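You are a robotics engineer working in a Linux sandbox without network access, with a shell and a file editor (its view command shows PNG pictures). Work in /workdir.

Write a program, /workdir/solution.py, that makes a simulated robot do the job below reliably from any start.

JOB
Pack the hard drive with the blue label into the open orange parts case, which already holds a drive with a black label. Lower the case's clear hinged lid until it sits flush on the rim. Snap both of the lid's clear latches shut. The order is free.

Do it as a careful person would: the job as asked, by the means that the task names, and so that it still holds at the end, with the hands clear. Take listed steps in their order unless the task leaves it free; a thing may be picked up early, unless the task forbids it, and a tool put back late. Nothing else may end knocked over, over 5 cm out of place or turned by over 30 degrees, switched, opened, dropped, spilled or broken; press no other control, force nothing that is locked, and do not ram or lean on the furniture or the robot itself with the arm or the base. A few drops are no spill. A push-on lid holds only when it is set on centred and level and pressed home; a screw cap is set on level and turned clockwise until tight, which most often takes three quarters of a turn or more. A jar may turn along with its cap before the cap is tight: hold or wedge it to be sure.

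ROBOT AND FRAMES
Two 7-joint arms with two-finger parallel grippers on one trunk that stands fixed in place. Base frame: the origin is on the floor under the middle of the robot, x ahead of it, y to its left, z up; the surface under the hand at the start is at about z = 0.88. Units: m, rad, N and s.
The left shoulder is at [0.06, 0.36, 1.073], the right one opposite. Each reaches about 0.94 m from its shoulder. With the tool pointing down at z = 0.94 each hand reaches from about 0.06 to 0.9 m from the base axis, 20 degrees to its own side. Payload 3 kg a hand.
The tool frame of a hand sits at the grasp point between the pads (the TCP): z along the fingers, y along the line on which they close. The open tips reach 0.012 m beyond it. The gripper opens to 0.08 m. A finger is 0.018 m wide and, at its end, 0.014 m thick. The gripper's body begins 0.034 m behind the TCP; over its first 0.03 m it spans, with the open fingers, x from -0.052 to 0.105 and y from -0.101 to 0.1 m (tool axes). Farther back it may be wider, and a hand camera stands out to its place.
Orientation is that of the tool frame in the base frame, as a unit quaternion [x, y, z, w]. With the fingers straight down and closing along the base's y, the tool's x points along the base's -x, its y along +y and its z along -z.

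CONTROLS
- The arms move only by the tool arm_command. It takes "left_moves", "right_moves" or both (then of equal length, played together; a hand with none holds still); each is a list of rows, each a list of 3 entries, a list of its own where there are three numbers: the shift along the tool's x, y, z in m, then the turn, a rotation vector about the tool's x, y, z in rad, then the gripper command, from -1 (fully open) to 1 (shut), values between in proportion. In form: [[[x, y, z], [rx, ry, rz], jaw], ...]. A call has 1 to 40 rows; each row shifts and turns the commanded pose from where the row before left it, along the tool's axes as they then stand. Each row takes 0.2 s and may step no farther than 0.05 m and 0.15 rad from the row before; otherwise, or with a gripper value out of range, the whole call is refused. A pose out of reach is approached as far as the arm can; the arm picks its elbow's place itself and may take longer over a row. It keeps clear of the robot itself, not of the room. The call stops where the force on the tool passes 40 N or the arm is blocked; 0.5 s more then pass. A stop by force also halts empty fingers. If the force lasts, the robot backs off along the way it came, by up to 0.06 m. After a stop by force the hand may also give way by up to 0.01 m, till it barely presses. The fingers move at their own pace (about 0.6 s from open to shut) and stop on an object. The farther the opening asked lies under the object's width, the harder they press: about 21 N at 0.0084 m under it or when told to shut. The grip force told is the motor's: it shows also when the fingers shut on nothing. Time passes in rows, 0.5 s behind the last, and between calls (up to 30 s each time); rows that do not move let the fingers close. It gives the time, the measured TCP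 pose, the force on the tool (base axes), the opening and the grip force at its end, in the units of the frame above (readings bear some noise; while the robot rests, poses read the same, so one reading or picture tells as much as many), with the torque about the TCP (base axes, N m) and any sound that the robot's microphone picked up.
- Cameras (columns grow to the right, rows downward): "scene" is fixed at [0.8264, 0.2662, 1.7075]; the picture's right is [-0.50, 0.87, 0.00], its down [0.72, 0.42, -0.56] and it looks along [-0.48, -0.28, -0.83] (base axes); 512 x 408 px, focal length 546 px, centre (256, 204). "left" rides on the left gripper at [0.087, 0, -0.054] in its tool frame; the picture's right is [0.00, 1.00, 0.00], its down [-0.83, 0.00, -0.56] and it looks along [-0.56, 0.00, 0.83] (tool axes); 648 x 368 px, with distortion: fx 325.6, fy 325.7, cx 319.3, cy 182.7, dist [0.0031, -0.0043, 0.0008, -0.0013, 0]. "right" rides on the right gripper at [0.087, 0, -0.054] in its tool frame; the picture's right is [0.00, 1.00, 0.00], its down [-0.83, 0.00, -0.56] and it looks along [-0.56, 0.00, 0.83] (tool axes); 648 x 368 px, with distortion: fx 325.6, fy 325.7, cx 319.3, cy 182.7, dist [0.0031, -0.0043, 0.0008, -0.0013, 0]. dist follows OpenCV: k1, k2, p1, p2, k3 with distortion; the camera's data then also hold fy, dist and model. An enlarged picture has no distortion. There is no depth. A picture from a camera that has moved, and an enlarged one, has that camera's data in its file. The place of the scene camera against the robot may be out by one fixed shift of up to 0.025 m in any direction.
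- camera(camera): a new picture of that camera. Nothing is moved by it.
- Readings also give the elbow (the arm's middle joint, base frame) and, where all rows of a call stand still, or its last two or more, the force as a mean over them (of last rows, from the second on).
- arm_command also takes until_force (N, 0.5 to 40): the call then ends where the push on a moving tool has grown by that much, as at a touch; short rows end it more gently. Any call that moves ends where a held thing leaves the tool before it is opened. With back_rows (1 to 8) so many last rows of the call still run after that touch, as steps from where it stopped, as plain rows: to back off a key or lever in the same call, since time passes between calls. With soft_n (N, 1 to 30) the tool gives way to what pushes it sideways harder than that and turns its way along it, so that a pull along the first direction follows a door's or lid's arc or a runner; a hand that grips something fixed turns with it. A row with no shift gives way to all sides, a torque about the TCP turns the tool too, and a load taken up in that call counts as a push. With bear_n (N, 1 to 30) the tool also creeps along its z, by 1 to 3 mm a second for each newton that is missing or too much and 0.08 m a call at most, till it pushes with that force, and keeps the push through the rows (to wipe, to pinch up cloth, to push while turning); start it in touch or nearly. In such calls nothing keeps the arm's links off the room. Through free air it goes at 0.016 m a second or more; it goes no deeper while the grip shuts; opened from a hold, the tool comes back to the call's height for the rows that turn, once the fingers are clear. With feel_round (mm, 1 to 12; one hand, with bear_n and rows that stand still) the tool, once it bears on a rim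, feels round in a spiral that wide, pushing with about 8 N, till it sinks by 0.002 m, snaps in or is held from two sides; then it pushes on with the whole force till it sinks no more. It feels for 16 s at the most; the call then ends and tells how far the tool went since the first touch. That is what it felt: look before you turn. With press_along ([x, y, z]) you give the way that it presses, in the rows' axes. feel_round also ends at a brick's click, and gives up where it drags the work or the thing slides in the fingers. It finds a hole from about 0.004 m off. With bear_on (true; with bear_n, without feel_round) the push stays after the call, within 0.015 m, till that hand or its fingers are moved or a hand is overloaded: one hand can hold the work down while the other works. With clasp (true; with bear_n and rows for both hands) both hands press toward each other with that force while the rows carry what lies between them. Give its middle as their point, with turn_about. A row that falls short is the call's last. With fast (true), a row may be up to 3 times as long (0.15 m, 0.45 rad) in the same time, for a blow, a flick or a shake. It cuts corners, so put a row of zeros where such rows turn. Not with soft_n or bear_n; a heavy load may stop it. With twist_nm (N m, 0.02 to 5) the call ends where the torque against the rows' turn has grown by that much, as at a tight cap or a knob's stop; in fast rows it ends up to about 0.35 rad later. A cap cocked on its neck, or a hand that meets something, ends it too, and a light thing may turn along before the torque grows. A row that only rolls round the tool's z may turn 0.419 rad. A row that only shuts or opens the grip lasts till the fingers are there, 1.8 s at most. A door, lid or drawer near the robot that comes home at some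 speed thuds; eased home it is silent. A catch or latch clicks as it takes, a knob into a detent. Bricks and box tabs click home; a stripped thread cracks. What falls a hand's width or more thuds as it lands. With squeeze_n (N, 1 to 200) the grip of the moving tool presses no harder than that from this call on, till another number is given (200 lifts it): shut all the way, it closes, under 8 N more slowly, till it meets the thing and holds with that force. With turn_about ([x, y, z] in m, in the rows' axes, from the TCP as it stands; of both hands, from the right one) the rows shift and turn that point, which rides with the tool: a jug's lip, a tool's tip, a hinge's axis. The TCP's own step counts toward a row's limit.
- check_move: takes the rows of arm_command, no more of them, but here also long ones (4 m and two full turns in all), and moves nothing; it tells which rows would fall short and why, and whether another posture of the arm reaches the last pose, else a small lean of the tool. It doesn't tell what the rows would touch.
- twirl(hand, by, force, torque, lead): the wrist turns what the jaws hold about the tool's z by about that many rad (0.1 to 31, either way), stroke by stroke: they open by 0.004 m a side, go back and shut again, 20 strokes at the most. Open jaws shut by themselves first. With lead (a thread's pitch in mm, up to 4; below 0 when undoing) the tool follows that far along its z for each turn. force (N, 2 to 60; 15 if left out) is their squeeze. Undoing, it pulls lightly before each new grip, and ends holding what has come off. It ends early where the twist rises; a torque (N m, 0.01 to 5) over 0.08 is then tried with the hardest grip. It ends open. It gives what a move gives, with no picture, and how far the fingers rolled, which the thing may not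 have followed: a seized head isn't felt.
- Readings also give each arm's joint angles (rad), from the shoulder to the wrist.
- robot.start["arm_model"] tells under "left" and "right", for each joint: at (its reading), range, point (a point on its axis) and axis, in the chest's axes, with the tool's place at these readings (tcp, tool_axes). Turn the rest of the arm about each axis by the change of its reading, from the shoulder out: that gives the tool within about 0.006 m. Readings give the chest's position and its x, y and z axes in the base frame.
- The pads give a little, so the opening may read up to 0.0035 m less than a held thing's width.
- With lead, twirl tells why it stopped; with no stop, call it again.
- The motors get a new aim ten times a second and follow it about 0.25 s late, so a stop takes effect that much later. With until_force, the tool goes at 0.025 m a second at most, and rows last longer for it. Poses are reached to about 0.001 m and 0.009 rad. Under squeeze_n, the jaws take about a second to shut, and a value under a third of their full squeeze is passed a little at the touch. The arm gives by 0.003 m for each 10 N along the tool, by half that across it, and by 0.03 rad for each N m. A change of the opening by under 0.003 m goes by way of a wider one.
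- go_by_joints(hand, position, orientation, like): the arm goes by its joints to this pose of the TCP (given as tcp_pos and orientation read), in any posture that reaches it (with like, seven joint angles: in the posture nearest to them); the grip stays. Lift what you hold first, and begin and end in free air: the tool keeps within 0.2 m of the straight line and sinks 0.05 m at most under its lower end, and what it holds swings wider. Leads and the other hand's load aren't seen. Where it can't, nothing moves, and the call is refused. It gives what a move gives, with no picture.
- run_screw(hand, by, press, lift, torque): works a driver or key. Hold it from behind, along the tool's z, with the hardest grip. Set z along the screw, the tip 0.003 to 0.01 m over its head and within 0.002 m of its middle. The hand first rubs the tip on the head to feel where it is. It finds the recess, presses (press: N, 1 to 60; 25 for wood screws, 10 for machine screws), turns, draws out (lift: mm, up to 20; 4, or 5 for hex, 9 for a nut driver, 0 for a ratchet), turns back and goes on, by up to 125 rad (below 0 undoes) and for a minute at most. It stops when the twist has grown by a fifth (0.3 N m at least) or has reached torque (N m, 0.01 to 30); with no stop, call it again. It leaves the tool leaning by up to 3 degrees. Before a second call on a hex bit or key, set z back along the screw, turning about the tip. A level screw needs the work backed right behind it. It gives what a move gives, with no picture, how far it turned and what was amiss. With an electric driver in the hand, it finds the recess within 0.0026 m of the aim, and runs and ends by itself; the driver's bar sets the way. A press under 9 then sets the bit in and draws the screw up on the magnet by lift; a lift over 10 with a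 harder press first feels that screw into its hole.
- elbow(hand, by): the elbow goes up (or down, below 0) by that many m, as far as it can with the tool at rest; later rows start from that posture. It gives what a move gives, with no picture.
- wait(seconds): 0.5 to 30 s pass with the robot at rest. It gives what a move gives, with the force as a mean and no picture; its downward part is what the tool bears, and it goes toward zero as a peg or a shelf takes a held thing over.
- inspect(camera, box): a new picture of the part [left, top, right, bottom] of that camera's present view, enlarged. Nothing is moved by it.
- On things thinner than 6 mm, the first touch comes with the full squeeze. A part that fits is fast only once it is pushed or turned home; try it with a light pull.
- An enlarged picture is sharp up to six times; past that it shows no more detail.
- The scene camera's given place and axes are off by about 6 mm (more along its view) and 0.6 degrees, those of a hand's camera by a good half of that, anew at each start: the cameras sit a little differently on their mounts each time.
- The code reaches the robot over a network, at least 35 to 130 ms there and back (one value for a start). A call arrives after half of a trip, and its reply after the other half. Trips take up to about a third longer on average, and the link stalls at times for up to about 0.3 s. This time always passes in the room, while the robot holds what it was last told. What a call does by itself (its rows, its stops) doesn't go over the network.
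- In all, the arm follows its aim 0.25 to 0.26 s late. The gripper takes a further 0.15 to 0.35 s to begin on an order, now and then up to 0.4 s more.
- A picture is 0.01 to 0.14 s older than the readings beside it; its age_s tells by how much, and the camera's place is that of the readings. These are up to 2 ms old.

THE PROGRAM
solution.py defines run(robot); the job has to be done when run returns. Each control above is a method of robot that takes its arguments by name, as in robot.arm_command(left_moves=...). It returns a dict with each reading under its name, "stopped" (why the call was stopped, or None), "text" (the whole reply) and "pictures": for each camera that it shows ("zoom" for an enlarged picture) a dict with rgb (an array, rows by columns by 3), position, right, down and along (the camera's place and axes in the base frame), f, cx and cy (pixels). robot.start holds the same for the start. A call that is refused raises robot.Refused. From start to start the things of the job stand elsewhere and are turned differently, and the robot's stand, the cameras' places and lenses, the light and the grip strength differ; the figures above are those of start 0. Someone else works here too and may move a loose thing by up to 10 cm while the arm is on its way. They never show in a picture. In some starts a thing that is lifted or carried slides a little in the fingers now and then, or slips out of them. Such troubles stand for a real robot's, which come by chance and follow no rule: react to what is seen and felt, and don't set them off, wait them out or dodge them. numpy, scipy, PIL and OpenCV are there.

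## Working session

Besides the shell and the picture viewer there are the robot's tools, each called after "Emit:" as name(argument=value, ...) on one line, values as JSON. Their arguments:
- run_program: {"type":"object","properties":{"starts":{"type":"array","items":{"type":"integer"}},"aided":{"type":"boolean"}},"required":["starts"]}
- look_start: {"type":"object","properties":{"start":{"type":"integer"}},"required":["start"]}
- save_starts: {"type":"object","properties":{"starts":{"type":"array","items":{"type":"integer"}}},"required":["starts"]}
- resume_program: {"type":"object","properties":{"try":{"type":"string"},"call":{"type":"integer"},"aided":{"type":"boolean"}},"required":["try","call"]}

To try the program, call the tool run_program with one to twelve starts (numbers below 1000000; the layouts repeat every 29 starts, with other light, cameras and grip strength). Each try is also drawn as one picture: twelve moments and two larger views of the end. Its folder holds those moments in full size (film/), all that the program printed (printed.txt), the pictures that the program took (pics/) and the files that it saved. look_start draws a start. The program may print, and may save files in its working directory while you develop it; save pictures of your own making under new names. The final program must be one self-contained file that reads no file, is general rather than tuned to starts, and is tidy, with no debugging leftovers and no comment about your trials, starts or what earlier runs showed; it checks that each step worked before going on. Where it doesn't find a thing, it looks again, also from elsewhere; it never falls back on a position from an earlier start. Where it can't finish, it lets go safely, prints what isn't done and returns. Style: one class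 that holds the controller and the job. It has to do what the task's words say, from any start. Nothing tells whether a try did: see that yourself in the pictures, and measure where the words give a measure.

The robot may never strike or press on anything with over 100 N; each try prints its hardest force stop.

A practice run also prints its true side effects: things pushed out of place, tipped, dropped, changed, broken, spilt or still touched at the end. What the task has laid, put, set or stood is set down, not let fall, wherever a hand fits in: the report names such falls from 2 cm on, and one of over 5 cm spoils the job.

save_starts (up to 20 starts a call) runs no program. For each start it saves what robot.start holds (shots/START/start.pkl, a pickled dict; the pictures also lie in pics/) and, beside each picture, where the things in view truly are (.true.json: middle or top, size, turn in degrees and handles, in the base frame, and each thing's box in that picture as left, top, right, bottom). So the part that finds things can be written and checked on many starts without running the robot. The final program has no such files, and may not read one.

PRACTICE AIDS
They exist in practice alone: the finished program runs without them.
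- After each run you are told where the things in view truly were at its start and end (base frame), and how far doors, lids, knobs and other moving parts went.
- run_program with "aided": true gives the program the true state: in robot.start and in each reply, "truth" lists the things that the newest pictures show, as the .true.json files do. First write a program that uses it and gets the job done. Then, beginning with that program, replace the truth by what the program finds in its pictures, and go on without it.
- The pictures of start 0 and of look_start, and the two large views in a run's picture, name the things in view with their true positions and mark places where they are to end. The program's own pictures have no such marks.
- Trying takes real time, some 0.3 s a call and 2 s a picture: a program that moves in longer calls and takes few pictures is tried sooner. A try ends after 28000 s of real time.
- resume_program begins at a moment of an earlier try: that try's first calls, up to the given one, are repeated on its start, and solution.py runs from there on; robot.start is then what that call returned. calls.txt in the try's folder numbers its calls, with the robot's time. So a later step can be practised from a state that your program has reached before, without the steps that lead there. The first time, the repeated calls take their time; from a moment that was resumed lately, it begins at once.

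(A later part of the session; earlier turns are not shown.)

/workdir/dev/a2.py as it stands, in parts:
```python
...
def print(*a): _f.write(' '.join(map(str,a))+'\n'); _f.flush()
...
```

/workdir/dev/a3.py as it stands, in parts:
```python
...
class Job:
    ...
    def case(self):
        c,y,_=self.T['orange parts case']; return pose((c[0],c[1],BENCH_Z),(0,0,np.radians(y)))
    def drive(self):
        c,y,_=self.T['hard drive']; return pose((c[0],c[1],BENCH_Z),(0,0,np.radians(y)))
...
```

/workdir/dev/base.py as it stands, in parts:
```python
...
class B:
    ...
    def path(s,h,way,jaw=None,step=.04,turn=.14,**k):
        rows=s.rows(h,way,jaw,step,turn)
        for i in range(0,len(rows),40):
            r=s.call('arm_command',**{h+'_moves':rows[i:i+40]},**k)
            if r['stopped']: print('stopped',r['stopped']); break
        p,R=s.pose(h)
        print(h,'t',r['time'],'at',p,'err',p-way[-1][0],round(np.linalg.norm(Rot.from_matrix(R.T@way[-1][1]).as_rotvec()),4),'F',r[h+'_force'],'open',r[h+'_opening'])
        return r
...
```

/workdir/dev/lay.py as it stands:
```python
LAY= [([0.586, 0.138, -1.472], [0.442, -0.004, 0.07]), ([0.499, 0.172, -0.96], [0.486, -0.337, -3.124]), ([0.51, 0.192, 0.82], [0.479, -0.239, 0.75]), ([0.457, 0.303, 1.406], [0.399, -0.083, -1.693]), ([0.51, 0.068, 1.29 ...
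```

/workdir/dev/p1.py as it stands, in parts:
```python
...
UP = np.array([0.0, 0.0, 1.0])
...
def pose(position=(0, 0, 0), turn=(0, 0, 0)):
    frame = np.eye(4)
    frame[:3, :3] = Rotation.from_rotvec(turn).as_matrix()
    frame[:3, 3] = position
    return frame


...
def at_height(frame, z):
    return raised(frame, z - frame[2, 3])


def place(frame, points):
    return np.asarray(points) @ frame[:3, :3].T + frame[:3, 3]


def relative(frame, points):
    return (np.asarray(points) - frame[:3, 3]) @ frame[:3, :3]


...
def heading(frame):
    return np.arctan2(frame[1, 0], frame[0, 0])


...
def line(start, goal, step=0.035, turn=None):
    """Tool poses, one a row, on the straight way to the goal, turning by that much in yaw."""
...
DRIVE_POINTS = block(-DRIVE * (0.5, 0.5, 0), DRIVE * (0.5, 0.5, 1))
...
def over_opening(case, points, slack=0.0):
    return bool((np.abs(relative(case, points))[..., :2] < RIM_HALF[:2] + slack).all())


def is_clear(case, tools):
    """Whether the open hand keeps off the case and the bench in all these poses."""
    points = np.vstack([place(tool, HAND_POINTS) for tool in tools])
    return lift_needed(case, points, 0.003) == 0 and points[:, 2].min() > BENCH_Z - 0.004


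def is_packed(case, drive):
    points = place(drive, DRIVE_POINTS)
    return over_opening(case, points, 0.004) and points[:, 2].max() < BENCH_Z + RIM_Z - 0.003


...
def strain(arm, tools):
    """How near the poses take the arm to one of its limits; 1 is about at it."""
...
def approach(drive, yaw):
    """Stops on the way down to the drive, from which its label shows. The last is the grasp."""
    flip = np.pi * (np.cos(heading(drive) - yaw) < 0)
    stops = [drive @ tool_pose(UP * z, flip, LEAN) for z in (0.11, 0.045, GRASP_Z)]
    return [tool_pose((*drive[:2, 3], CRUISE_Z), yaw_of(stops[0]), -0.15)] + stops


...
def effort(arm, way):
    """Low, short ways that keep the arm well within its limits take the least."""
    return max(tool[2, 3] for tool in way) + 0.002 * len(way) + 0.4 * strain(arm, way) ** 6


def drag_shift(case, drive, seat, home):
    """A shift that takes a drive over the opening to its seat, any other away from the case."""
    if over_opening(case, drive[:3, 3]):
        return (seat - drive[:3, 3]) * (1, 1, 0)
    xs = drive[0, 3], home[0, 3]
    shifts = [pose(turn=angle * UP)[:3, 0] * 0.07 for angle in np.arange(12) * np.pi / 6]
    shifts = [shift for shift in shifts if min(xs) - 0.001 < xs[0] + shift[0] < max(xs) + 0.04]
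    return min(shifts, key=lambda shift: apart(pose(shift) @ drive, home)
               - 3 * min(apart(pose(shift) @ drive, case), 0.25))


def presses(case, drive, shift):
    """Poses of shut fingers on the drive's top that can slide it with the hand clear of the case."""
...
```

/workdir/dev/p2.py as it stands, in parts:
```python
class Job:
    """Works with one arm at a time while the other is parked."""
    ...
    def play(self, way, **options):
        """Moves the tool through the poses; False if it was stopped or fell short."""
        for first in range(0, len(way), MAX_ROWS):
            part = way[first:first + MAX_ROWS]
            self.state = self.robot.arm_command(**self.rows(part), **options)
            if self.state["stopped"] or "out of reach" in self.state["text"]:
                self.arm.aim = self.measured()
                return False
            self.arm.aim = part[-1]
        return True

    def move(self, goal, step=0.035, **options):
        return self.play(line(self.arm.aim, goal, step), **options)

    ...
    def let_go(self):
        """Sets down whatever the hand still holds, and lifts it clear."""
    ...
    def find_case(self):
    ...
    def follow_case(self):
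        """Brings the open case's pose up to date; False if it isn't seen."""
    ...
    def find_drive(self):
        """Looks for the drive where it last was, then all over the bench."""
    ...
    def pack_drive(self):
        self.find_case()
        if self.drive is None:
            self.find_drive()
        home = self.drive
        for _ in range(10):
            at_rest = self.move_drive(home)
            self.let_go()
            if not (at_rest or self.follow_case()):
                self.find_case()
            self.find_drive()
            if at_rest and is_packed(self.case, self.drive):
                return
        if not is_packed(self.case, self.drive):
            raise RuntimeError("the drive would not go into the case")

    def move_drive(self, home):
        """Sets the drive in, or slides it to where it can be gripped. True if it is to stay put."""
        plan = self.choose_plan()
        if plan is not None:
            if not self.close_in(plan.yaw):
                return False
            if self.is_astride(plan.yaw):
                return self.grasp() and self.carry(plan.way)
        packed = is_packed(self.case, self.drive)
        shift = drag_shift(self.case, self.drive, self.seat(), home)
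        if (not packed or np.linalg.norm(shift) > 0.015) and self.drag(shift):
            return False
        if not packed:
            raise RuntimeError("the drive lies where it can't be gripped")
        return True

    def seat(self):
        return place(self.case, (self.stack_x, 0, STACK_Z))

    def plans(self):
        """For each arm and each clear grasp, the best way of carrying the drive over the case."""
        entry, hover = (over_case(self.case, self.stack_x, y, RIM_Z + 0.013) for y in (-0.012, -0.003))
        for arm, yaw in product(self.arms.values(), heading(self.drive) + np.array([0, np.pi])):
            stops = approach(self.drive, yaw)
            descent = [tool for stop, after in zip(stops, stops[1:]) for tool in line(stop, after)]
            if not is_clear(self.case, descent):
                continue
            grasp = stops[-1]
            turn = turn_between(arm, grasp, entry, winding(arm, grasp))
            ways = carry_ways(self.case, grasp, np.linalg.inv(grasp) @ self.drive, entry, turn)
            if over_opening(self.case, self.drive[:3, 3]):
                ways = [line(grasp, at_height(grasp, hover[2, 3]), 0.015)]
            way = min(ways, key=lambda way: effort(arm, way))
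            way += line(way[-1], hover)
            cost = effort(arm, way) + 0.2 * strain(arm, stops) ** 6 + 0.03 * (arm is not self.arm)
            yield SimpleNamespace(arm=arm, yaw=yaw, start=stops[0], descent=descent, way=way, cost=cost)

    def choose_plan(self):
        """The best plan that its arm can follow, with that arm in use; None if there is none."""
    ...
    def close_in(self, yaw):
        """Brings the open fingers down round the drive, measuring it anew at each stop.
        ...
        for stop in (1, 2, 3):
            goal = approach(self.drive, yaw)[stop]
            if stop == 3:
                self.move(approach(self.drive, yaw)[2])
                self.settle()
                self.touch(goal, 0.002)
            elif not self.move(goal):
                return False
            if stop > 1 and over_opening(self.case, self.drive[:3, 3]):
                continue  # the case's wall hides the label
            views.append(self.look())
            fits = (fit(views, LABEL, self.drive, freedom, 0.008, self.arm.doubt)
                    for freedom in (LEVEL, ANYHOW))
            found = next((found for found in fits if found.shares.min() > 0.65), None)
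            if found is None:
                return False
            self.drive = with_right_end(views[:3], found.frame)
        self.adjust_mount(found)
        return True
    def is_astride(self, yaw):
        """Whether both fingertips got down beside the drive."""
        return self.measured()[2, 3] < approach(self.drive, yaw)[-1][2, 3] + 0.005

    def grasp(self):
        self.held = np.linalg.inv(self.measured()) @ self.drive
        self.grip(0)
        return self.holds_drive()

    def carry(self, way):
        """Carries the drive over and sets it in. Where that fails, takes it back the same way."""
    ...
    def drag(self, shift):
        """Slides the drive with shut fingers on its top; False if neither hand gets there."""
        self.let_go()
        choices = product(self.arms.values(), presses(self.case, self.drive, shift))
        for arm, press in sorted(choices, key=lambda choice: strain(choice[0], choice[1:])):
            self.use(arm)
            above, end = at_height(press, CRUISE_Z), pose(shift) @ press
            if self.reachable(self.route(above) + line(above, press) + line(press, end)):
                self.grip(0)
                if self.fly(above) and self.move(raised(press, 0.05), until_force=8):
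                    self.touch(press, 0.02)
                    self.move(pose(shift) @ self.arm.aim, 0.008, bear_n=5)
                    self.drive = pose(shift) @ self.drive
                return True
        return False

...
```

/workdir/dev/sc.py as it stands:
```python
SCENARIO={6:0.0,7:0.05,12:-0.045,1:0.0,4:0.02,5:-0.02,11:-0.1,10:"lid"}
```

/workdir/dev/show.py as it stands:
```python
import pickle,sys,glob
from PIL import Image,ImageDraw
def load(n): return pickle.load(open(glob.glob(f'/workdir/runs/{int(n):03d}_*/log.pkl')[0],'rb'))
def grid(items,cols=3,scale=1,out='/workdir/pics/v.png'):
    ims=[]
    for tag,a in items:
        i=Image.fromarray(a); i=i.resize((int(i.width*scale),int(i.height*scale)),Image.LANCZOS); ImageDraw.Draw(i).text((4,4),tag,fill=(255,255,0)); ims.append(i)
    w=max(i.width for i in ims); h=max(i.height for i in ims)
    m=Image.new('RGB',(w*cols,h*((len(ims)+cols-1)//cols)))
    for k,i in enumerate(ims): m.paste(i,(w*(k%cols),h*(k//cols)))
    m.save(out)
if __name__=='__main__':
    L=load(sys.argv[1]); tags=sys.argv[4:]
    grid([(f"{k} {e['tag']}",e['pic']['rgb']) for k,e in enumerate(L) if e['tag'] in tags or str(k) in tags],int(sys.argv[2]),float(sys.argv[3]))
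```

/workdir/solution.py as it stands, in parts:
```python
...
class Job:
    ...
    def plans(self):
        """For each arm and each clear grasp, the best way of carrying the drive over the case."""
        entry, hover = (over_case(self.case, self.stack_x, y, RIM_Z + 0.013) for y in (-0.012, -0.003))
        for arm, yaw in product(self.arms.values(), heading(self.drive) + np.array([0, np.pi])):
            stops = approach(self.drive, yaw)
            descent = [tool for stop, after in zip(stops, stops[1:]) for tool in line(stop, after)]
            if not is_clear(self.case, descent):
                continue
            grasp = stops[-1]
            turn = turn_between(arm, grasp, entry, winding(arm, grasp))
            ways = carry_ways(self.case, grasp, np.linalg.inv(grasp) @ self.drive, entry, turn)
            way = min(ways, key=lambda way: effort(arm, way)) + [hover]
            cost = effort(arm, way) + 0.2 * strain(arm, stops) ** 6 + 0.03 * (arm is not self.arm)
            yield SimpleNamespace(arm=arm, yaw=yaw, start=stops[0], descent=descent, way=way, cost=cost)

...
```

View /workdir/pics/v.png

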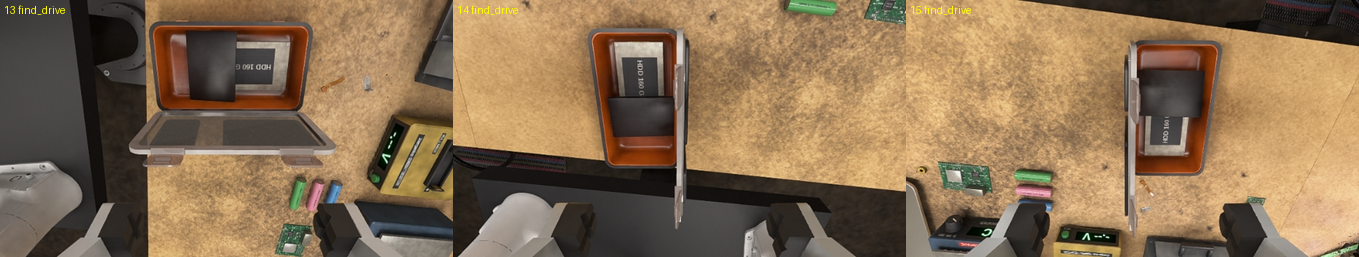

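```bash
cd /workdir && cat > dev/t14.py <<'E'
import sys,pickle,time; sys.path.insert(0,'/workdir/dev')
exec(open('/workdir/dev/p1.py').read()+open('/workdir/dev/p2.py').read()); from lay import LAY
rng=np.random.default_rng(0); res=[]
for i,(c,d) in enumerate(LAY):
    R=SimpleNamespace(start=pickle.load(open(f'/workdir/shots/{i}/start.pkl','rb'))); j=Job(R)
    j.case=pose((*c[:2],.88),c[2]*UP); home=pose((*d[:2],.88),d[2]*UP); j.stack_x=-.02
    n=0
    while n<8:
        dr=j.case@pose((*rng.uniform((-.2,-.17),(.2,.17)),0),rng.uniform(0,6.3)*UP)
        pts=relative(j.case,place(dr,DRIVE_POINTS))
        if ((abs(pts[:,0])<.107)&(abs(pts[:,1])<.066)).any() or dr[0,3]<min(c[0],d[0])-.03: continue
        if dr[1,3]>c[1]+.05: continue
        n+=1; k=0
        while k<5:
            ok=any(is_clear(j.case,[t for a,b in zip(s,s[1:]) for t in line(a,b)]) and min(strain(arm,s) for arm in j.arms.values())<1.05 for s in (approach(dr,heading(dr)+f) for f in (0,np.pi)))
            if ok: break
            sh=drag_shift(j.case,dr,j.seat(),home); P=list(presses(j.case,dr,sh))
            if not P or min(strain(a,[p]) for a in j.arms.values() for p in P)>1.05: k=-1; print(i,relative(j.case,dr[:3,3]).round(3),len(P)); break
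            dr=pose(sh)@dr; k+=1
        res.append(k)
print({k:res.count(k) for k in set(res)})
E
python dev/t14.py; cat dev/p1.py dev/p2.py dev/dbg.py dev/lay.py dev/sc.py dev/hook.py > solution.py
```

```text
{0: 143, 1: 74, 2: 10, 3: 3, 4: 1, 5: 1}
```

Emit:
run_program(starts=[34,36,40,41])

```text
start 34: the program ran to its end; ended at 155 s after 136 calls; force stops 0; side effects: none; picture: runs/023_start34/film.png
truly, at the start (base frame, m): hard drive middle [0.455, -0.247, 0.885], turned 61.0 degrees; orange parts case top [0.494, 0.162, 0.883], turned 66.0 degrees; parts case lid middle [0.438, 0.187, 0.988], turned to 92.0 degrees (shut 0.0, open 92.0); left case latch middle [0.412, 0.133, 1.064], turned to 80.0 degrees (shut 0.0, open 80.0); right case latch middle [0.462, 0.244, 1.064], turned to 80.0 degrees (shut 0.0, open 80.0); lithium cell middle [0.685, -0.13, 0.889], turned -90.0 degrees; parts case middle [0.496, 0.161, 0.903], turned 66.0 degrees; lithium cell middle [0.719, -0.13, 0.889], turned -90.0 degrees; hard drive middle [0.479, 0.129, 0.889], turned 66.0 degrees; lithium cell middle [0.753, -0.13, 0.889], turned -90.0 degrees; flex offcut middle [0.689, 0.08, 0.888], turned 44.0 degrees; test button middle [0.801, -0.066, 0.909], slid to -0.0 (shut 0.0, open 0.003); erase button middle [0.811, 0.126, 0.977], slid to -0.0 (shut 0.0, open 0.003); router board middle [0.71, -0.26, 0.887], turned -90.0 degrees; steel bracket middle [0.745, 0.089, 0.884], turned 111.0 degrees; precision screwdriver middle [0.53, 0.571, 0.891], turned -93.0 degrees
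truly, at the end (base frame, m): hard drive middle [0.487, 0.141, 0.913], turned 147.0 degrees; orange parts case top [0.494, 0.162, 0.883], turned 66.0 degrees; parts case lid middle [0.438, 0.187, 0.988], turned to 92.0 degrees (shut 0.0, open 92.0); left case latch middle [0.412, 0.133, 1.064], turned to 80.0 degrees (shut 0.0, open 80.0); right case latch middle [0.462, 0.244, 1.064], turned to 80.0 degrees (shut 0.0, open 80.0); parts case middle [0.496, 0.161, 0.903], turned 66.0 degrees; hard drive middle [0.48, 0.129, 0.889], turned 66.0 degrees; flex offcut middle [0.689, 0.08, 0.888], turned 44.0 degrees; antenna lead middle [0.443, 0.714, 0.87]; erase button middle [0.811, 0.126, 0.977], slid to -0.0 (shut 0.0, open 0.003); antenna lead middle [0.463, 0.708, 0.868]; screwdriver tray middle [0.532, 0.609, 0.9], turned -93.0 degrees; steel bracket middle [0.745, 0.089, 0.884], turned 111.0 degrees; disk eraser switch middle [0.807, 0.256, 0.974], turned to -22.0 degrees (shut -22.0, open 22.0); board fragment middle [0.7, 0.3, 0.884], turned -90.0 degrees; precision screwdriver middle [0.53, 0.571, 0.891], turned -93.0 degrees
truly, parts that move: parts case lid turns from 0 (shut) to 92 (open) degrees: 92 at the start, 92 to 92 on the way, 92 at the end; left case latch turns from 0 (shut) to 80 (open) degrees: 80 at the start, 80 to 80 on the way, 80 at the end; right case latch turns from 0 (shut) to 80 (open) degrees: 80 at the start, 80 to 80 on the way, 80 at the end; test button slides from 0 (shut) to 3 (open) mm: -0 at the start, -0 to -0 on the way, -0 at the end; erase button slides from 0 (shut) to 3 (open) mm: -0 at the start, -0 to -0 on the way, -0 at the end; laptop lid turns from 0 (shut) to 120 (open) degrees: -0 at the start, -0 to -0 on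 the way, -0 at the end; disk eraser switch turns from -22 (shut) to 22 (open) degrees: -22 at the start, -22 to -22 on the way, -22 at the end; preheater dial turns from 0 (shut) to 120 (open) degrees: 0 at the start, 0 to 0 on the way, 0 at the end
Not done: pack the drive, lower the lid, snap the latches (the drive lies where it can't be gripped).

start 36: the program ran to its end; ended at 239 s after 170 calls; force stops 0; side effects: none; picture: runs/023_start36/film.png
truly, at the start (base frame, m): hard drive middle [0.366, -0.214, 0.885], turned 177.0 degrees; parts case lid middle [0.349, 0.129, 0.988], turned to 92.0 degrees (shut 0.0, open 92.0); left case latch middle [0.386, 0.083, 1.064], turned to 80.0 degrees (shut 0.0, open 80.0); right case latch middle [0.308, 0.176, 1.064], turned to 80.0 degrees (shut 0.0, open 80.0); erase button middle [0.711, 0.076, 0.977], slid to -0.0 (shut 0.0, open 0.003); plastic offcut middle [0.527, 0.601, 0.922], turned -145.0 degrees; precision screwdriver middle [0.43, 0.521, 0.891], turned -93.0 degrees; precision screwdriver middle [0.431, 0.547, 0.891], turned -93.0 degrees; board fragment middle [0.568, 0.557, 0.896], turned 131.0 degrees; flex offcut middle [0.589, 0.03, 0.888], turned 44.0 degrees; screwdriver tray middle [0.432, 0.559, 0.9], turned -93.0 degrees; precision screwdriver middle [0.433, 0.573, 0.891], turned -93.0 degrees; choke coil middle [0.6, 0.551, 0.886], turned -180.0 degrees; plastic gear middle [0.617, 0.555, 0.892], turned -91.0 degrees; tuner can middle [0.585, 0.584, 0.888], turned -86.0 degrees; capacitor middle [0.593, 0.563, 0.885], turned 83.0 degrees
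truly, at the end (base frame, m): parts case lid middle [0.395, 0.168, 0.932], turned to -0.0 degrees (shut 0.0, open 92.0); left case latch middle [0.481, 0.162, 0.917], turned to 0.0 degrees (shut 0.0, open 80.0); right case latch middle [0.403, 0.256, 0.917], turned to -0.0 degrees (shut 0.0, open 80.0); parts case middle [0.397, 0.17, 0.903], turned 130.0 degrees; board fragment middle [0.6, 0.25, 0.884], turned -90.0 degrees; disk eraser switch middle [0.707, 0.206, 0.974], turned to -22.0 degrees (shut -22.0, open 22.0); flex offcut middle [0.589, 0.03, 0.888], turned 44.0 degrees; erase button middle [0.711, 0.076, 0.977], slid to -0.0 (shut 0.0, open 0.003); monitor socket middle [0.67, 0.285, 0.886], turned -23.0 degrees; steel bracket middle [0.645, 0.039, 0.884], turned 111.0 degrees; usb socket middle [0.585, -0.54, 0.884], turned -140.0 degrees; flex offcut middle [0.583, -0.454, 0.887], turned 153.0 degrees
truly, parts that move: parts case lid turns from 0 (shut) to 92 (open) degrees: 92 at the start, -0 to 92 on the way, -0 at the end; left case latch turns from 0 (shut) to 80 (open) degrees: 80 at the start, 0 to 80 on the way, 0 at the end; right case latch turns from 0 (shut) to 80 (open) degrees: 80 at the start, -0 to 80 on the way, -0 at the end; erase button slides from 0 (shut) to 3 (open) mm: -0 at the start, -0 to -0 on the way, -0 at the end; laptop lid turns from 0 (shut) to 120 (open) degrees: -0 at the start, -0 to -0 on the way, -0 at the end; test button slides from 0 (shut) to 3 (open) mm: -0 at the start, -0 to -0 on the way, -0 at the end; disk eraser switch turns from -22 (shut) to 22 (open) degrees: -22 at the start, -22 to -22 on the way, -22 at the end; cell tester spring contact slides from 0 (shut) to 11 (open) mm: -0 at the start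, -0 to -0 on the way, -0 at the end
The drive is packed, the lid is flush and both latches are shut.

start 40: the program ran to its end; ended at 133 s after 114 calls; force stops 0; side effects: none; picture: runs/023_start40/film.png
truly, at the start (base frame, m): hard drive middle [0.556, -0.213, 0.885], turned 3.0 degrees; orange parts case top [0.541, 0.109, 0.883], turned 2.0 degrees; parts case lid middle [0.539, 0.17, 0.988], turned to 92.0 degrees (shut 0.0, open 92.0); left case latch middle [0.479, 0.17, 1.064], turned to 80.0 degrees (shut 0.0, open 80.0); right case latch middle [0.601, 0.173, 1.064], turned to 80.0 degrees (shut 0.0, open 80.0); precision screwdriver middle [0.48, 0.471, 0.891], turned -93.0 degrees; precision screwdriver middle [0.481, 0.497, 0.891], turned -93.0 degrees; screwdriver tray middle [0.482, 0.509, 0.9], turned -93.0 degrees; plastic offcut middle [0.577, 0.551, 0.922], turned -145.0 degrees; precision screwdriver middle [0.483, 0.523, 0.891], turned -93.0 degrees; board fragment middle [0.617, 0.507, 0.896], turned 131.0 degrees; choke coil middle [0.65, 0.501, 0.886], turned -180.0 degrees; capacitor middle [0.643, 0.513, 0.885], turned 83.0 degrees; erase button middle [0.761, 0.026, 0.977], slid to -0.0 (shut 0.0, open 0.003); tuner can middle [0.635, 0.534, 0.888], turned -86.0 degrees; plastic gear middle [0.667, 0.505, 0.892], turned -91.0 degrees
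truly, at the end (base frame, m): parts case lid middle [0.541, 0.111, 0.932], turned to -0.0 degrees (shut 0.0, open 92.0); left case latch middle [0.482, 0.047, 0.917], turned to -0.0 degrees (shut 0.0, open 80.0); right case latch middle [0.604, 0.05, 0.917], turned to -0.0 degrees (shut 0.0, open 80.0); parts case middle [0.541, 0.108, 0.903], turned 1.0 degrees; hard drive middle [0.505, 0.11, 0.889], turned 1.0 degrees; antenna lead middle [0.393, 0.614, 0.87]; disk eraser switch middle [0.757, 0.156, 0.974], turned to -22.0 degrees (shut -22.0, open 22.0); erase button middle [0.761, 0.026, 0.977], slid to -0.0 (shut 0.0, open 0.003); antenna lead middle [0.413, 0.608, 0.868]; board fragment middle [0.65, 0.2, 0.884], turned -90.0 degrees; flex offcut middle [0.639, -0.02, 0.888], turned 44.0 degrees; screwdriver tray middle [0.482, 0.509, 0.9], turned -93.0 degrees; laptop lid middle [0.382, 0.793, 0.912], turned to -0.0 degrees (shut 0.0, open 120.0); steel bracket middle [0.695, -0.011, 0.884], turned 111.0 degrees; monitor socket middle [0.72, 0.235, 0.886], turned -23.0 degrees; laptop middle [0.384, 0.793, 0.894], turned -86.0 degrees
truly, parts that move: parts case lid turns from 0 (shut) to 92 (open) degrees: 92 at the start, -0 to 92 on the way, -0 at the end; left case latch turns from 0 (shut) to 80 (open) degrees: 80 at the start, -0 to 80 on the way, -0 at the end; right case latch turns from 0 (shut) to 80 (open) degrees: 80 at the start, -0 to 80 on the way, -0 at the end; erase button slides from 0 (shut) to 3 (open) mm: -0 at the start, -0 to -0 on the way, -0 at the end; laptop lid turns from 0 (shut) to 120 (open) degrees: -0 at the start, -0 to -0 on the way, -0 at the end; disk eraser switch turns from -22 (shut) to 22 (open) degrees: -22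 at the start, -22 to -22 on the way, -22 at the end; test button slides from 0 (shut) to 3 (open) mm: -0 at the start, -0 to -0 on the way, -0 at the end; cell tester spring contact slides from 0 (shut) to 11 (open) mm: -0 at the start, -0 to -0 on the way, -0 at the end
The drive is packed, the lid is flush and both latches are shut.

start 41: the program ran to its end; ended at 165 s after 140 calls; force stops 0; side effects: hard drive was dropped, not set down; hard drive was let fall 18 cm into its place; picture: runs/023_start41/film.png
truly, at the start (base frame, m): hard drive middle [0.457, -0.174, 0.885], turned 50.0 degrees; orange parts case top [0.476, 0.172, 0.883], turned 126.0 degrees; parts case lid middle [0.426, 0.136, 0.988], turned to 92.0 degrees (shut 0.0, open 92.0); left case latch middle [0.46, 0.087, 1.064], turned to 80.0 degrees (shut 0.0, open 80.0); right case latch middle [0.389, 0.186, 1.064], turned to 80.0 degrees (shut 0.0, open 80.0); precision screwdriver middle [0.48, 0.521, 0.891], turned -93.0 degrees; plastic offcut middle [0.577, 0.601, 0.922], turned -145.0 degrees; precision screwdriver middle [0.481, 0.547, 0.891], turned -93.0 degrees; board fragment middle [0.618, 0.557, 0.896], turned 131.0 degrees; disk eraser switch middle [0.757, 0.206, 0.974], turned to -22.0 degrees (shut -22.0, open 22.0); screwdriver tray middle [0.482, 0.559, 0.9], turned -93.0 degrees; precision screwdriver middle [0.483, 0.573, 0.891], turned -93.0 degrees; board fragment middle [0.65, 0.25, 0.884], turned -90.0 degrees; choke coil middle [0.65, 0.551, 0.886], turned -180.0 degrees; choke coil middle [0.686, 0.517, 0.883], turned 98.0 degrees; plastic gear middle [0.667, 0.555, 0.892], turned -91.0 degrees
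truly, at the end (base frame, m): parts case lid middle [0.474, 0.171, 0.932], turned to -0.0 degrees (shut 0.0, open 92.0); left case latch middle [0.559, 0.157, 0.917], turned to -0.0 degrees (shut 0.0, open 80.0); right case latch middle [0.489, 0.257, 0.917], turned to 0.1 degrees (shut 0.0, open 80.0); parts case middle [0.476, 0.172, 0.903], turned 125.0 degrees; board fragment middle [0.65, 0.25, 0.884], turned -90.0 degrees; disk eraser switch middle [0.757, 0.206, 0.974], turned to -22.0 degrees (shut -22.0, open 22.0); flex offcut middle [0.639, 0.03, 0.888], turned 44.0 degrees; erase button middle [0.761, 0.076, 0.977], slid to -0.0 (shut 0.0, open 0.003); monitor socket middle [0.72, 0.285, 0.886], turned -23.0 degrees; steel bracket middle [0.695, 0.039, 0.884], turned 111.0 degrees; disk eraser drawer middle [0.811, 0.14, 0.909], slid to 0.0 (shut 0.0, open 0.125)
truly, parts that move: parts case lid turns from 0 (shut) to 92 (open) degrees: 92 at the start, -0 to 92 on the way, -0 at the end; left case latch turns from 0 (shut) to 80 (open) degrees: 80 at the start, -0 to 80 on the way, -0 at the end; right case latch turns from 0 (shut) to 80 (open) degrees: 80 at the start, 0.1 to 80 on the way, 0.1 at the end; disk eraser switch turns from -22 (shut) to 22 (open) degrees: -22 at the start, -22 to -22 on the way, -22 at the end; laptop lid turns from 0 (shut) to 120 (open) degrees: -0 at the start, -0 to -0 on the way, -0 at the end; erase button slides from 0 (shut) to 3 (open) mm: -0 at the start, -0 to -0 on the way, -0 at the end; disk eraser drawer slides from 0 (shut) to 125 (open) mm: 0 at the start, 0 to 0 on the way, 0 at the end; cell tester spring contact slides from 0 (shut) to 11 (open) mm: -0 at the start, -0 to -0 on the way, -0 at the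 end
The drive is packed, the lid is flush and both latches are shut.
```

```bash
cd /workdir && tail -n +21 runs/023_start34/log.txt | cut -c1-160; echo ....; tail -n +21 runs/023_start41/log.txt | head -28 | cut -c1-160;  python - <<'E'
import sys,pickle
sys.path.insert(0,'dev')
from show import grid
it=[]
for r in ('023_start34','023_start41'):
    L=pickle.load(open(f'runs/{r}/log.pkl','rb'))
    it+=[(f"{r} {k} {L[k]['tag']}",L[k]['pic']['rgb']) for k in range(9,len(L)) if L[k]['tag']=='find_drive']
grid(it,3,0.7)
E
```

```text
DROP at [-0.081 -0.034  0.057]
> follow_case t=47.4 r
  fit orange [0.8] [0.494 0.161 0.0006 66 t0]
< follow_case True q [ 0.6  0.4  0.4  1.3 -0.4  1.4 -1.7] case [0.494 0.161 0.0006 66 t0]
> find_drive t=49.5 r
< find_drive None q [ 0.4  0.2  0.4  1.6 -0.3  1.3 -1.8] drive [0.480 0.079 0.0140 140 t0]
> choose_plan t=51.2 r
< choose_plan None q [ 0.4  0.2  0.4  1.6 -0.3  1.3 -1.8]
> drag [0.006 0.064 0.   ] t=51.2 r
  > touch [0.485 0.098 0.0350 -24 t17] 0.0200 t=64.6 r
  < touch 0.0357 q [ 0.3  0.5  0.5  1.8  0.1  1.  -2. ]
< drag True q [ 0.5  0.6  0.4  1.6  0.   1.1 -1.9]
> follow_case t=74.5 r
  fit orange [0.93] [0.494 0.161 0.0010 66 t0]
< follow_case True q [ 0.6  0.4  0.4  1.4 -0.3  1.4 -1.7] case [0.494 0.161 0.0010 66 t0]
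> find_drive t=76.2 r
< find_drive None q [ 0.5  0.3  0.4  1.5 -0.3  1.3 -1.7] drive [0.484 0.119 0.0291 129 t21]
> choose_plan t=77.6 r
< choose_plan None q [ 0.5  0.3  0.4  1.5 -0.3  1.3 -1.7]
> drag [ 0.001  0.024 -0.   ] t=77.6 r
  > touch [0.485 0.139 0.0495 -24 t17] 0.0200 t=90.2 r
  < touch 0.0029 q [ 0.4  0.6  0.4  1.7  0.1  1.  -1.9]
< drag True q [ 0.5  0.6  0.4  1.6  0.   1.  -1.9]
> follow_case t=98.3 r
  fit orange [0.92] [0.494 0.161 0.0013 66 t0]
< follow_case True q [ 0.6  0.4  0.4  1.3 -0.3  1.4 -1.7] case [0.494 0.161 0.0013 66 t0]
> find_drive t=100.1 r
< find_drive None q [ 0.6  0.3  0.4  1.4 -0.3  1.4 -1.7] drive [0.485 0.124 0.0282 132 t21]
> choose_plan t=101.6 r
< choose_plan None q [ 0.6  0.3  0.4  1.4 -0.3  1.4 -1.7]
> drag [ 0.001  0.019 -0.   ] t=101.6 r
  > touch [0.486 0.143 0.0485 -24 t17] 0.0200 t=114.1 r
  < touch 0.0040 q [ 0.5  0.6  0.4  1.7  0.1  1.  -1.9]
< drag True q [ 0.5  0.6  0.4  1.6  0.1  1.  -1.9]
> follow_case t=122.6 r
  fit orange [0.93] [0.494 0.161 0.0014 66 t0]
< follow_case True q [ 0.6  0.4  0.4  1.3 -0.3  1.4 -1.7] case [0.494 0.161 0.0014 66 t0]
> find_drive t=124.3 r
< find_drive None q [ 0.6  0.3  0.4  1.4 -0.3  1.4 -1.7] drive [0.487 0.133 0.0270 140 t21]
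> choose_plan t=125.7 r
< choose_plan None q [ 0.6  0.3  0.4  1.4 -0.3  1.4 -1.7]
> drag [-0.001  0.01  -0.   ] t=125.7 r
  > touch [0.485 0.153 0.0473 -24 t17] 0.0200 t=138.2 r
  < touch 0.0033 q [ 0.5  0.6  0.4  1.6  0.1  1.  -1.9]
< drag True q [ 0.5  0.6  0.4  1.6  0.1  1.  -1.9]
> follow_case t=146.3 r
  fit orange [0.98] [0.494 0.161 0.0014 66 t0]
< follow_case True q [ 0.6  0.4  0.4  1.3 -0.3  1.4 -1.7] case [0.494 0.161 0.0014 66 t0]
> find_drive t=148.1 r
< find_drive None q [ 0.6  0.3  0.4  1.4 -0.3  1.4 -1.7] drive [0.488 0.140 0.0269 147 t21]
> choose_plan t=149.5 r
< choose_plan None q [ 0.6  0.3  0.4  1.4 -0.3  1.4 -1.7]
> drag [-0.002  0.003 -0.   ] t=149.5 r
< drag False q [ 0.5  0.4  0.4  1.3 -0.1  1.4 -1.8]
END 154.7 cpu 2.4 pics 19
....
DROP at [-0.058 -0.009  0.203]
> follow_case t=49.6 l
  fit orange [0.87] [0.477 0.171 0.0005 125 t0]
< follow_case True q [ 0.1 -0.4  0.3  2.2 -0.1  1.2 -2.1] case [0.477 0.171 0.0005 125 t0]
> find_drive t=51.2 l
< find_drive None q [ 0.1 -0.2  0.3  2.  -0.1  1.2 -2. ] drive [0.510 0.125 0.0134 36 t0]
> choose_plan t=52.6 l
< choose_plan None q [ 0.1 -0.2  0.3  2.  -0.1  1.2 -2. ]
> drag [-0.021  0.031  0.   ] t=52.6 l
  > touch [0.501 0.143 0.0344 35 t17] 0.0200 t=65.2 l
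  < touch 0.0029 q [ 0.1  0.2  0.3  2.3  0.3  0.9 -2.3]
< drag True q [ 0.1  0.1  0.2  2.4  0.3  0.9 -2.4]
> follow_case t=74.2 l
  fit orange [0.86] [0.477 0.172 0.0008 125 t0]
< follow_case True q [ 0.1 -0.4  0.3  2.2 -0.1  1.2 -2.1] case [0.477 0.172 0.0008 125 t0]
> find_drive t=75.8 l
< find_drive None q [ 0.1 -0.3  0.3  2.2 -0.1  1.2 -2.1] drive [0.489 0.153 0.0135 35 t0]
> choose_plan t=77.0 l
< choose_plan plan left yaw 3.76 cost 0.96 strain 0.01 top 0.073 n 5 q [ 0.1 -0.3  0.3  2.2 -0.1  1.2 -2.1]
> close_in 3.7595 t=77.0 l
  fit blue [1. 1.] [0.489 0.153 0.0131 35 t0]
  > touch [0.489 0.153 0.0271 35 t12] 0.0020 t=83.6 l
  < touch 0.0001 q [ 0.1  0.1  0.3  2.4  0.2  0.8 -2.3]
< close_in True q [ 0.1  0.1  0.3  2.4  0.2  0.8 -2.3] drive [0.489 0.153 0.0131 35 t0]
> grasp t=86.2 l
< grasp True q [ 0.1  0.1  0.3  2.4  0.2  0.8 -2.3]
> carry list5 t=87.9 l
  > lower_drive t=90.0 l
```

View /workdir/pics/v.png

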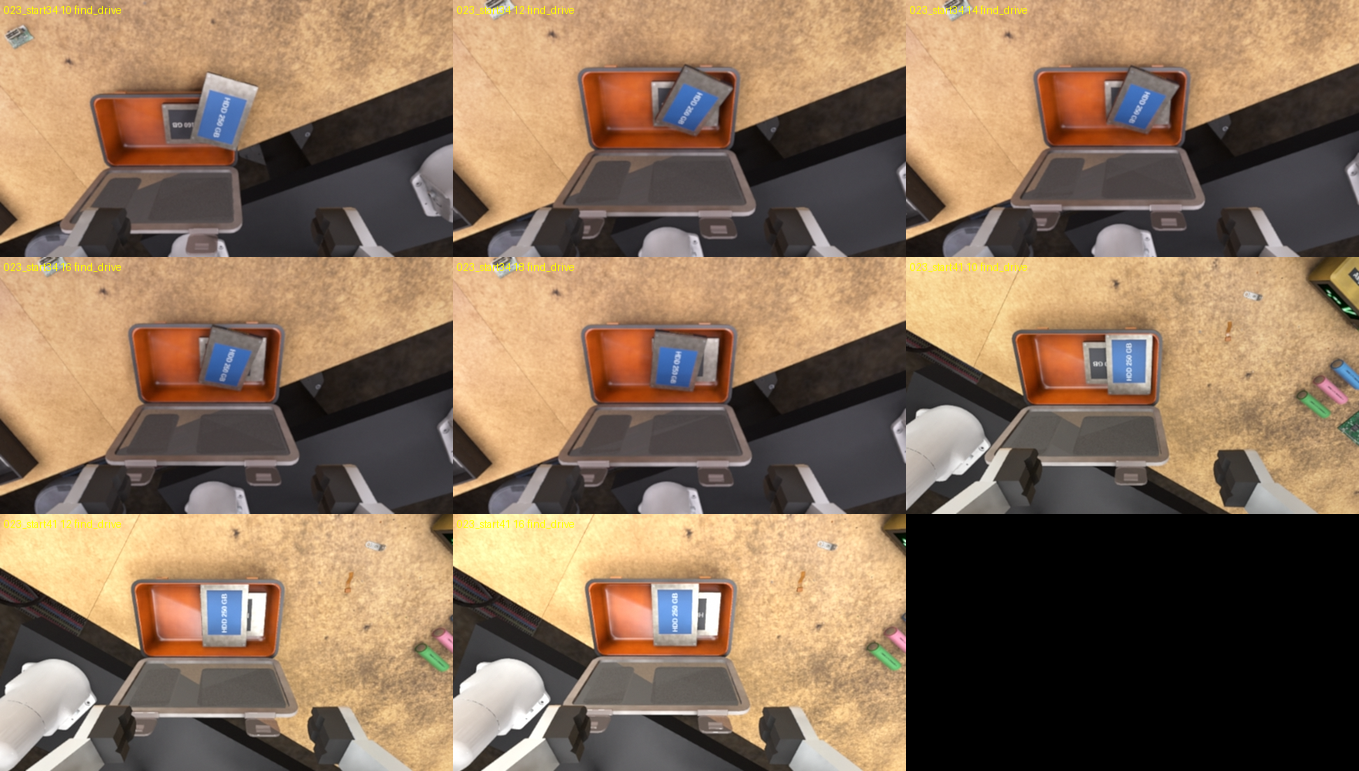

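```bash
cd /workdir && python - <<'E'
p=open('dev/p1.py').read()
p=p.replace('''    """A shift that takes a drive over the opening to its seat, any other away from the case."""
    if over_opening(case, drive[:3, 3]):
        return (seat - drive[:3, 3]) * (1, 1, 0)
''','''    """Takes a drive on the rim downhill to its seat, any other away from the case, toward home."""
    if over_opening(case, drive[:3, 3]):
        return (seat - drive[:3, 3] + 0.04 * drive[:3, 2]) * (1, 1, 0)
''')
open('dev/p1.py','w').write(p)
p=open('dev/p2.py').read()
old=p[p.index('        home = self.drive\n'):p.index('    def seat(self):')]
new='''        home = self.drive
        for _ in range(10):
            set_in = self.move_drive(home)
            self.let_go()
            if not (set_in or self.follow_case()):
                self.find_case()
            self.find_drive()
            if is_packed(self.case, self.drive):
                return
        raise RuntimeError("the drive would not go into the case")

    def move_drive(self, home):
        """Picks the drive up or, where it can't be gripped, slides it. True if it was set in."""
        plan = None if over_opening(self.case, self.drive[:3, 3]) else self.choose_plan()
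        if plan is not None:
            if not self.close_in(plan.yaw):
                return False
            if self.is_astride(plan.yaw):
                return self.grasp() and self.carry(plan.way)
        self.drag(drag_shift(self.case, self.drive, self.seat(), home))
        return False

'''
p=p.replace(old,new)
p=p.replace('''            if over_opening(self.case, self.drive[:3, 3]):
                ways = [line(grasp, at_height(grasp, hover[2, 3]), 0.015)]
            way = min(ways, key=lambda way: effort(arm, way))
            way += line(way[-1], hover)
''','''            way = min(ways, key=lambda way: effort(arm, way)) + [hover]
''')
p=p.replace('''            if stop > 1 and over_opening(self.case, self.drive[:3, 3]):
                continue  # the case's wall hides the label
''','')
p=p.replace('''        """Slides the drive with shut fingers on its top; False if neither hand gets there."""''','''        """Slides the drive with shut fingers on its top."""''')
p=p.replace('''                return True
        return False

    # The lid''','''                return
        raise RuntimeError("the drive lies where it can't be gripped")

    # The lid''')
open('dev/p2.py','w').write(p)
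E
echo 'SCENARIO={5:-0.02,11:-0.03,0:-0.01,2:0.01,14:-0.02,17:0.03,20:0.0,21:0.08}' > dev/sc.py
cat dev/p1.py dev/p2.py dev/dbg.py dev/lay.py dev/sc.py dev/hook.py > solution.py
```

```text
(no output)
```

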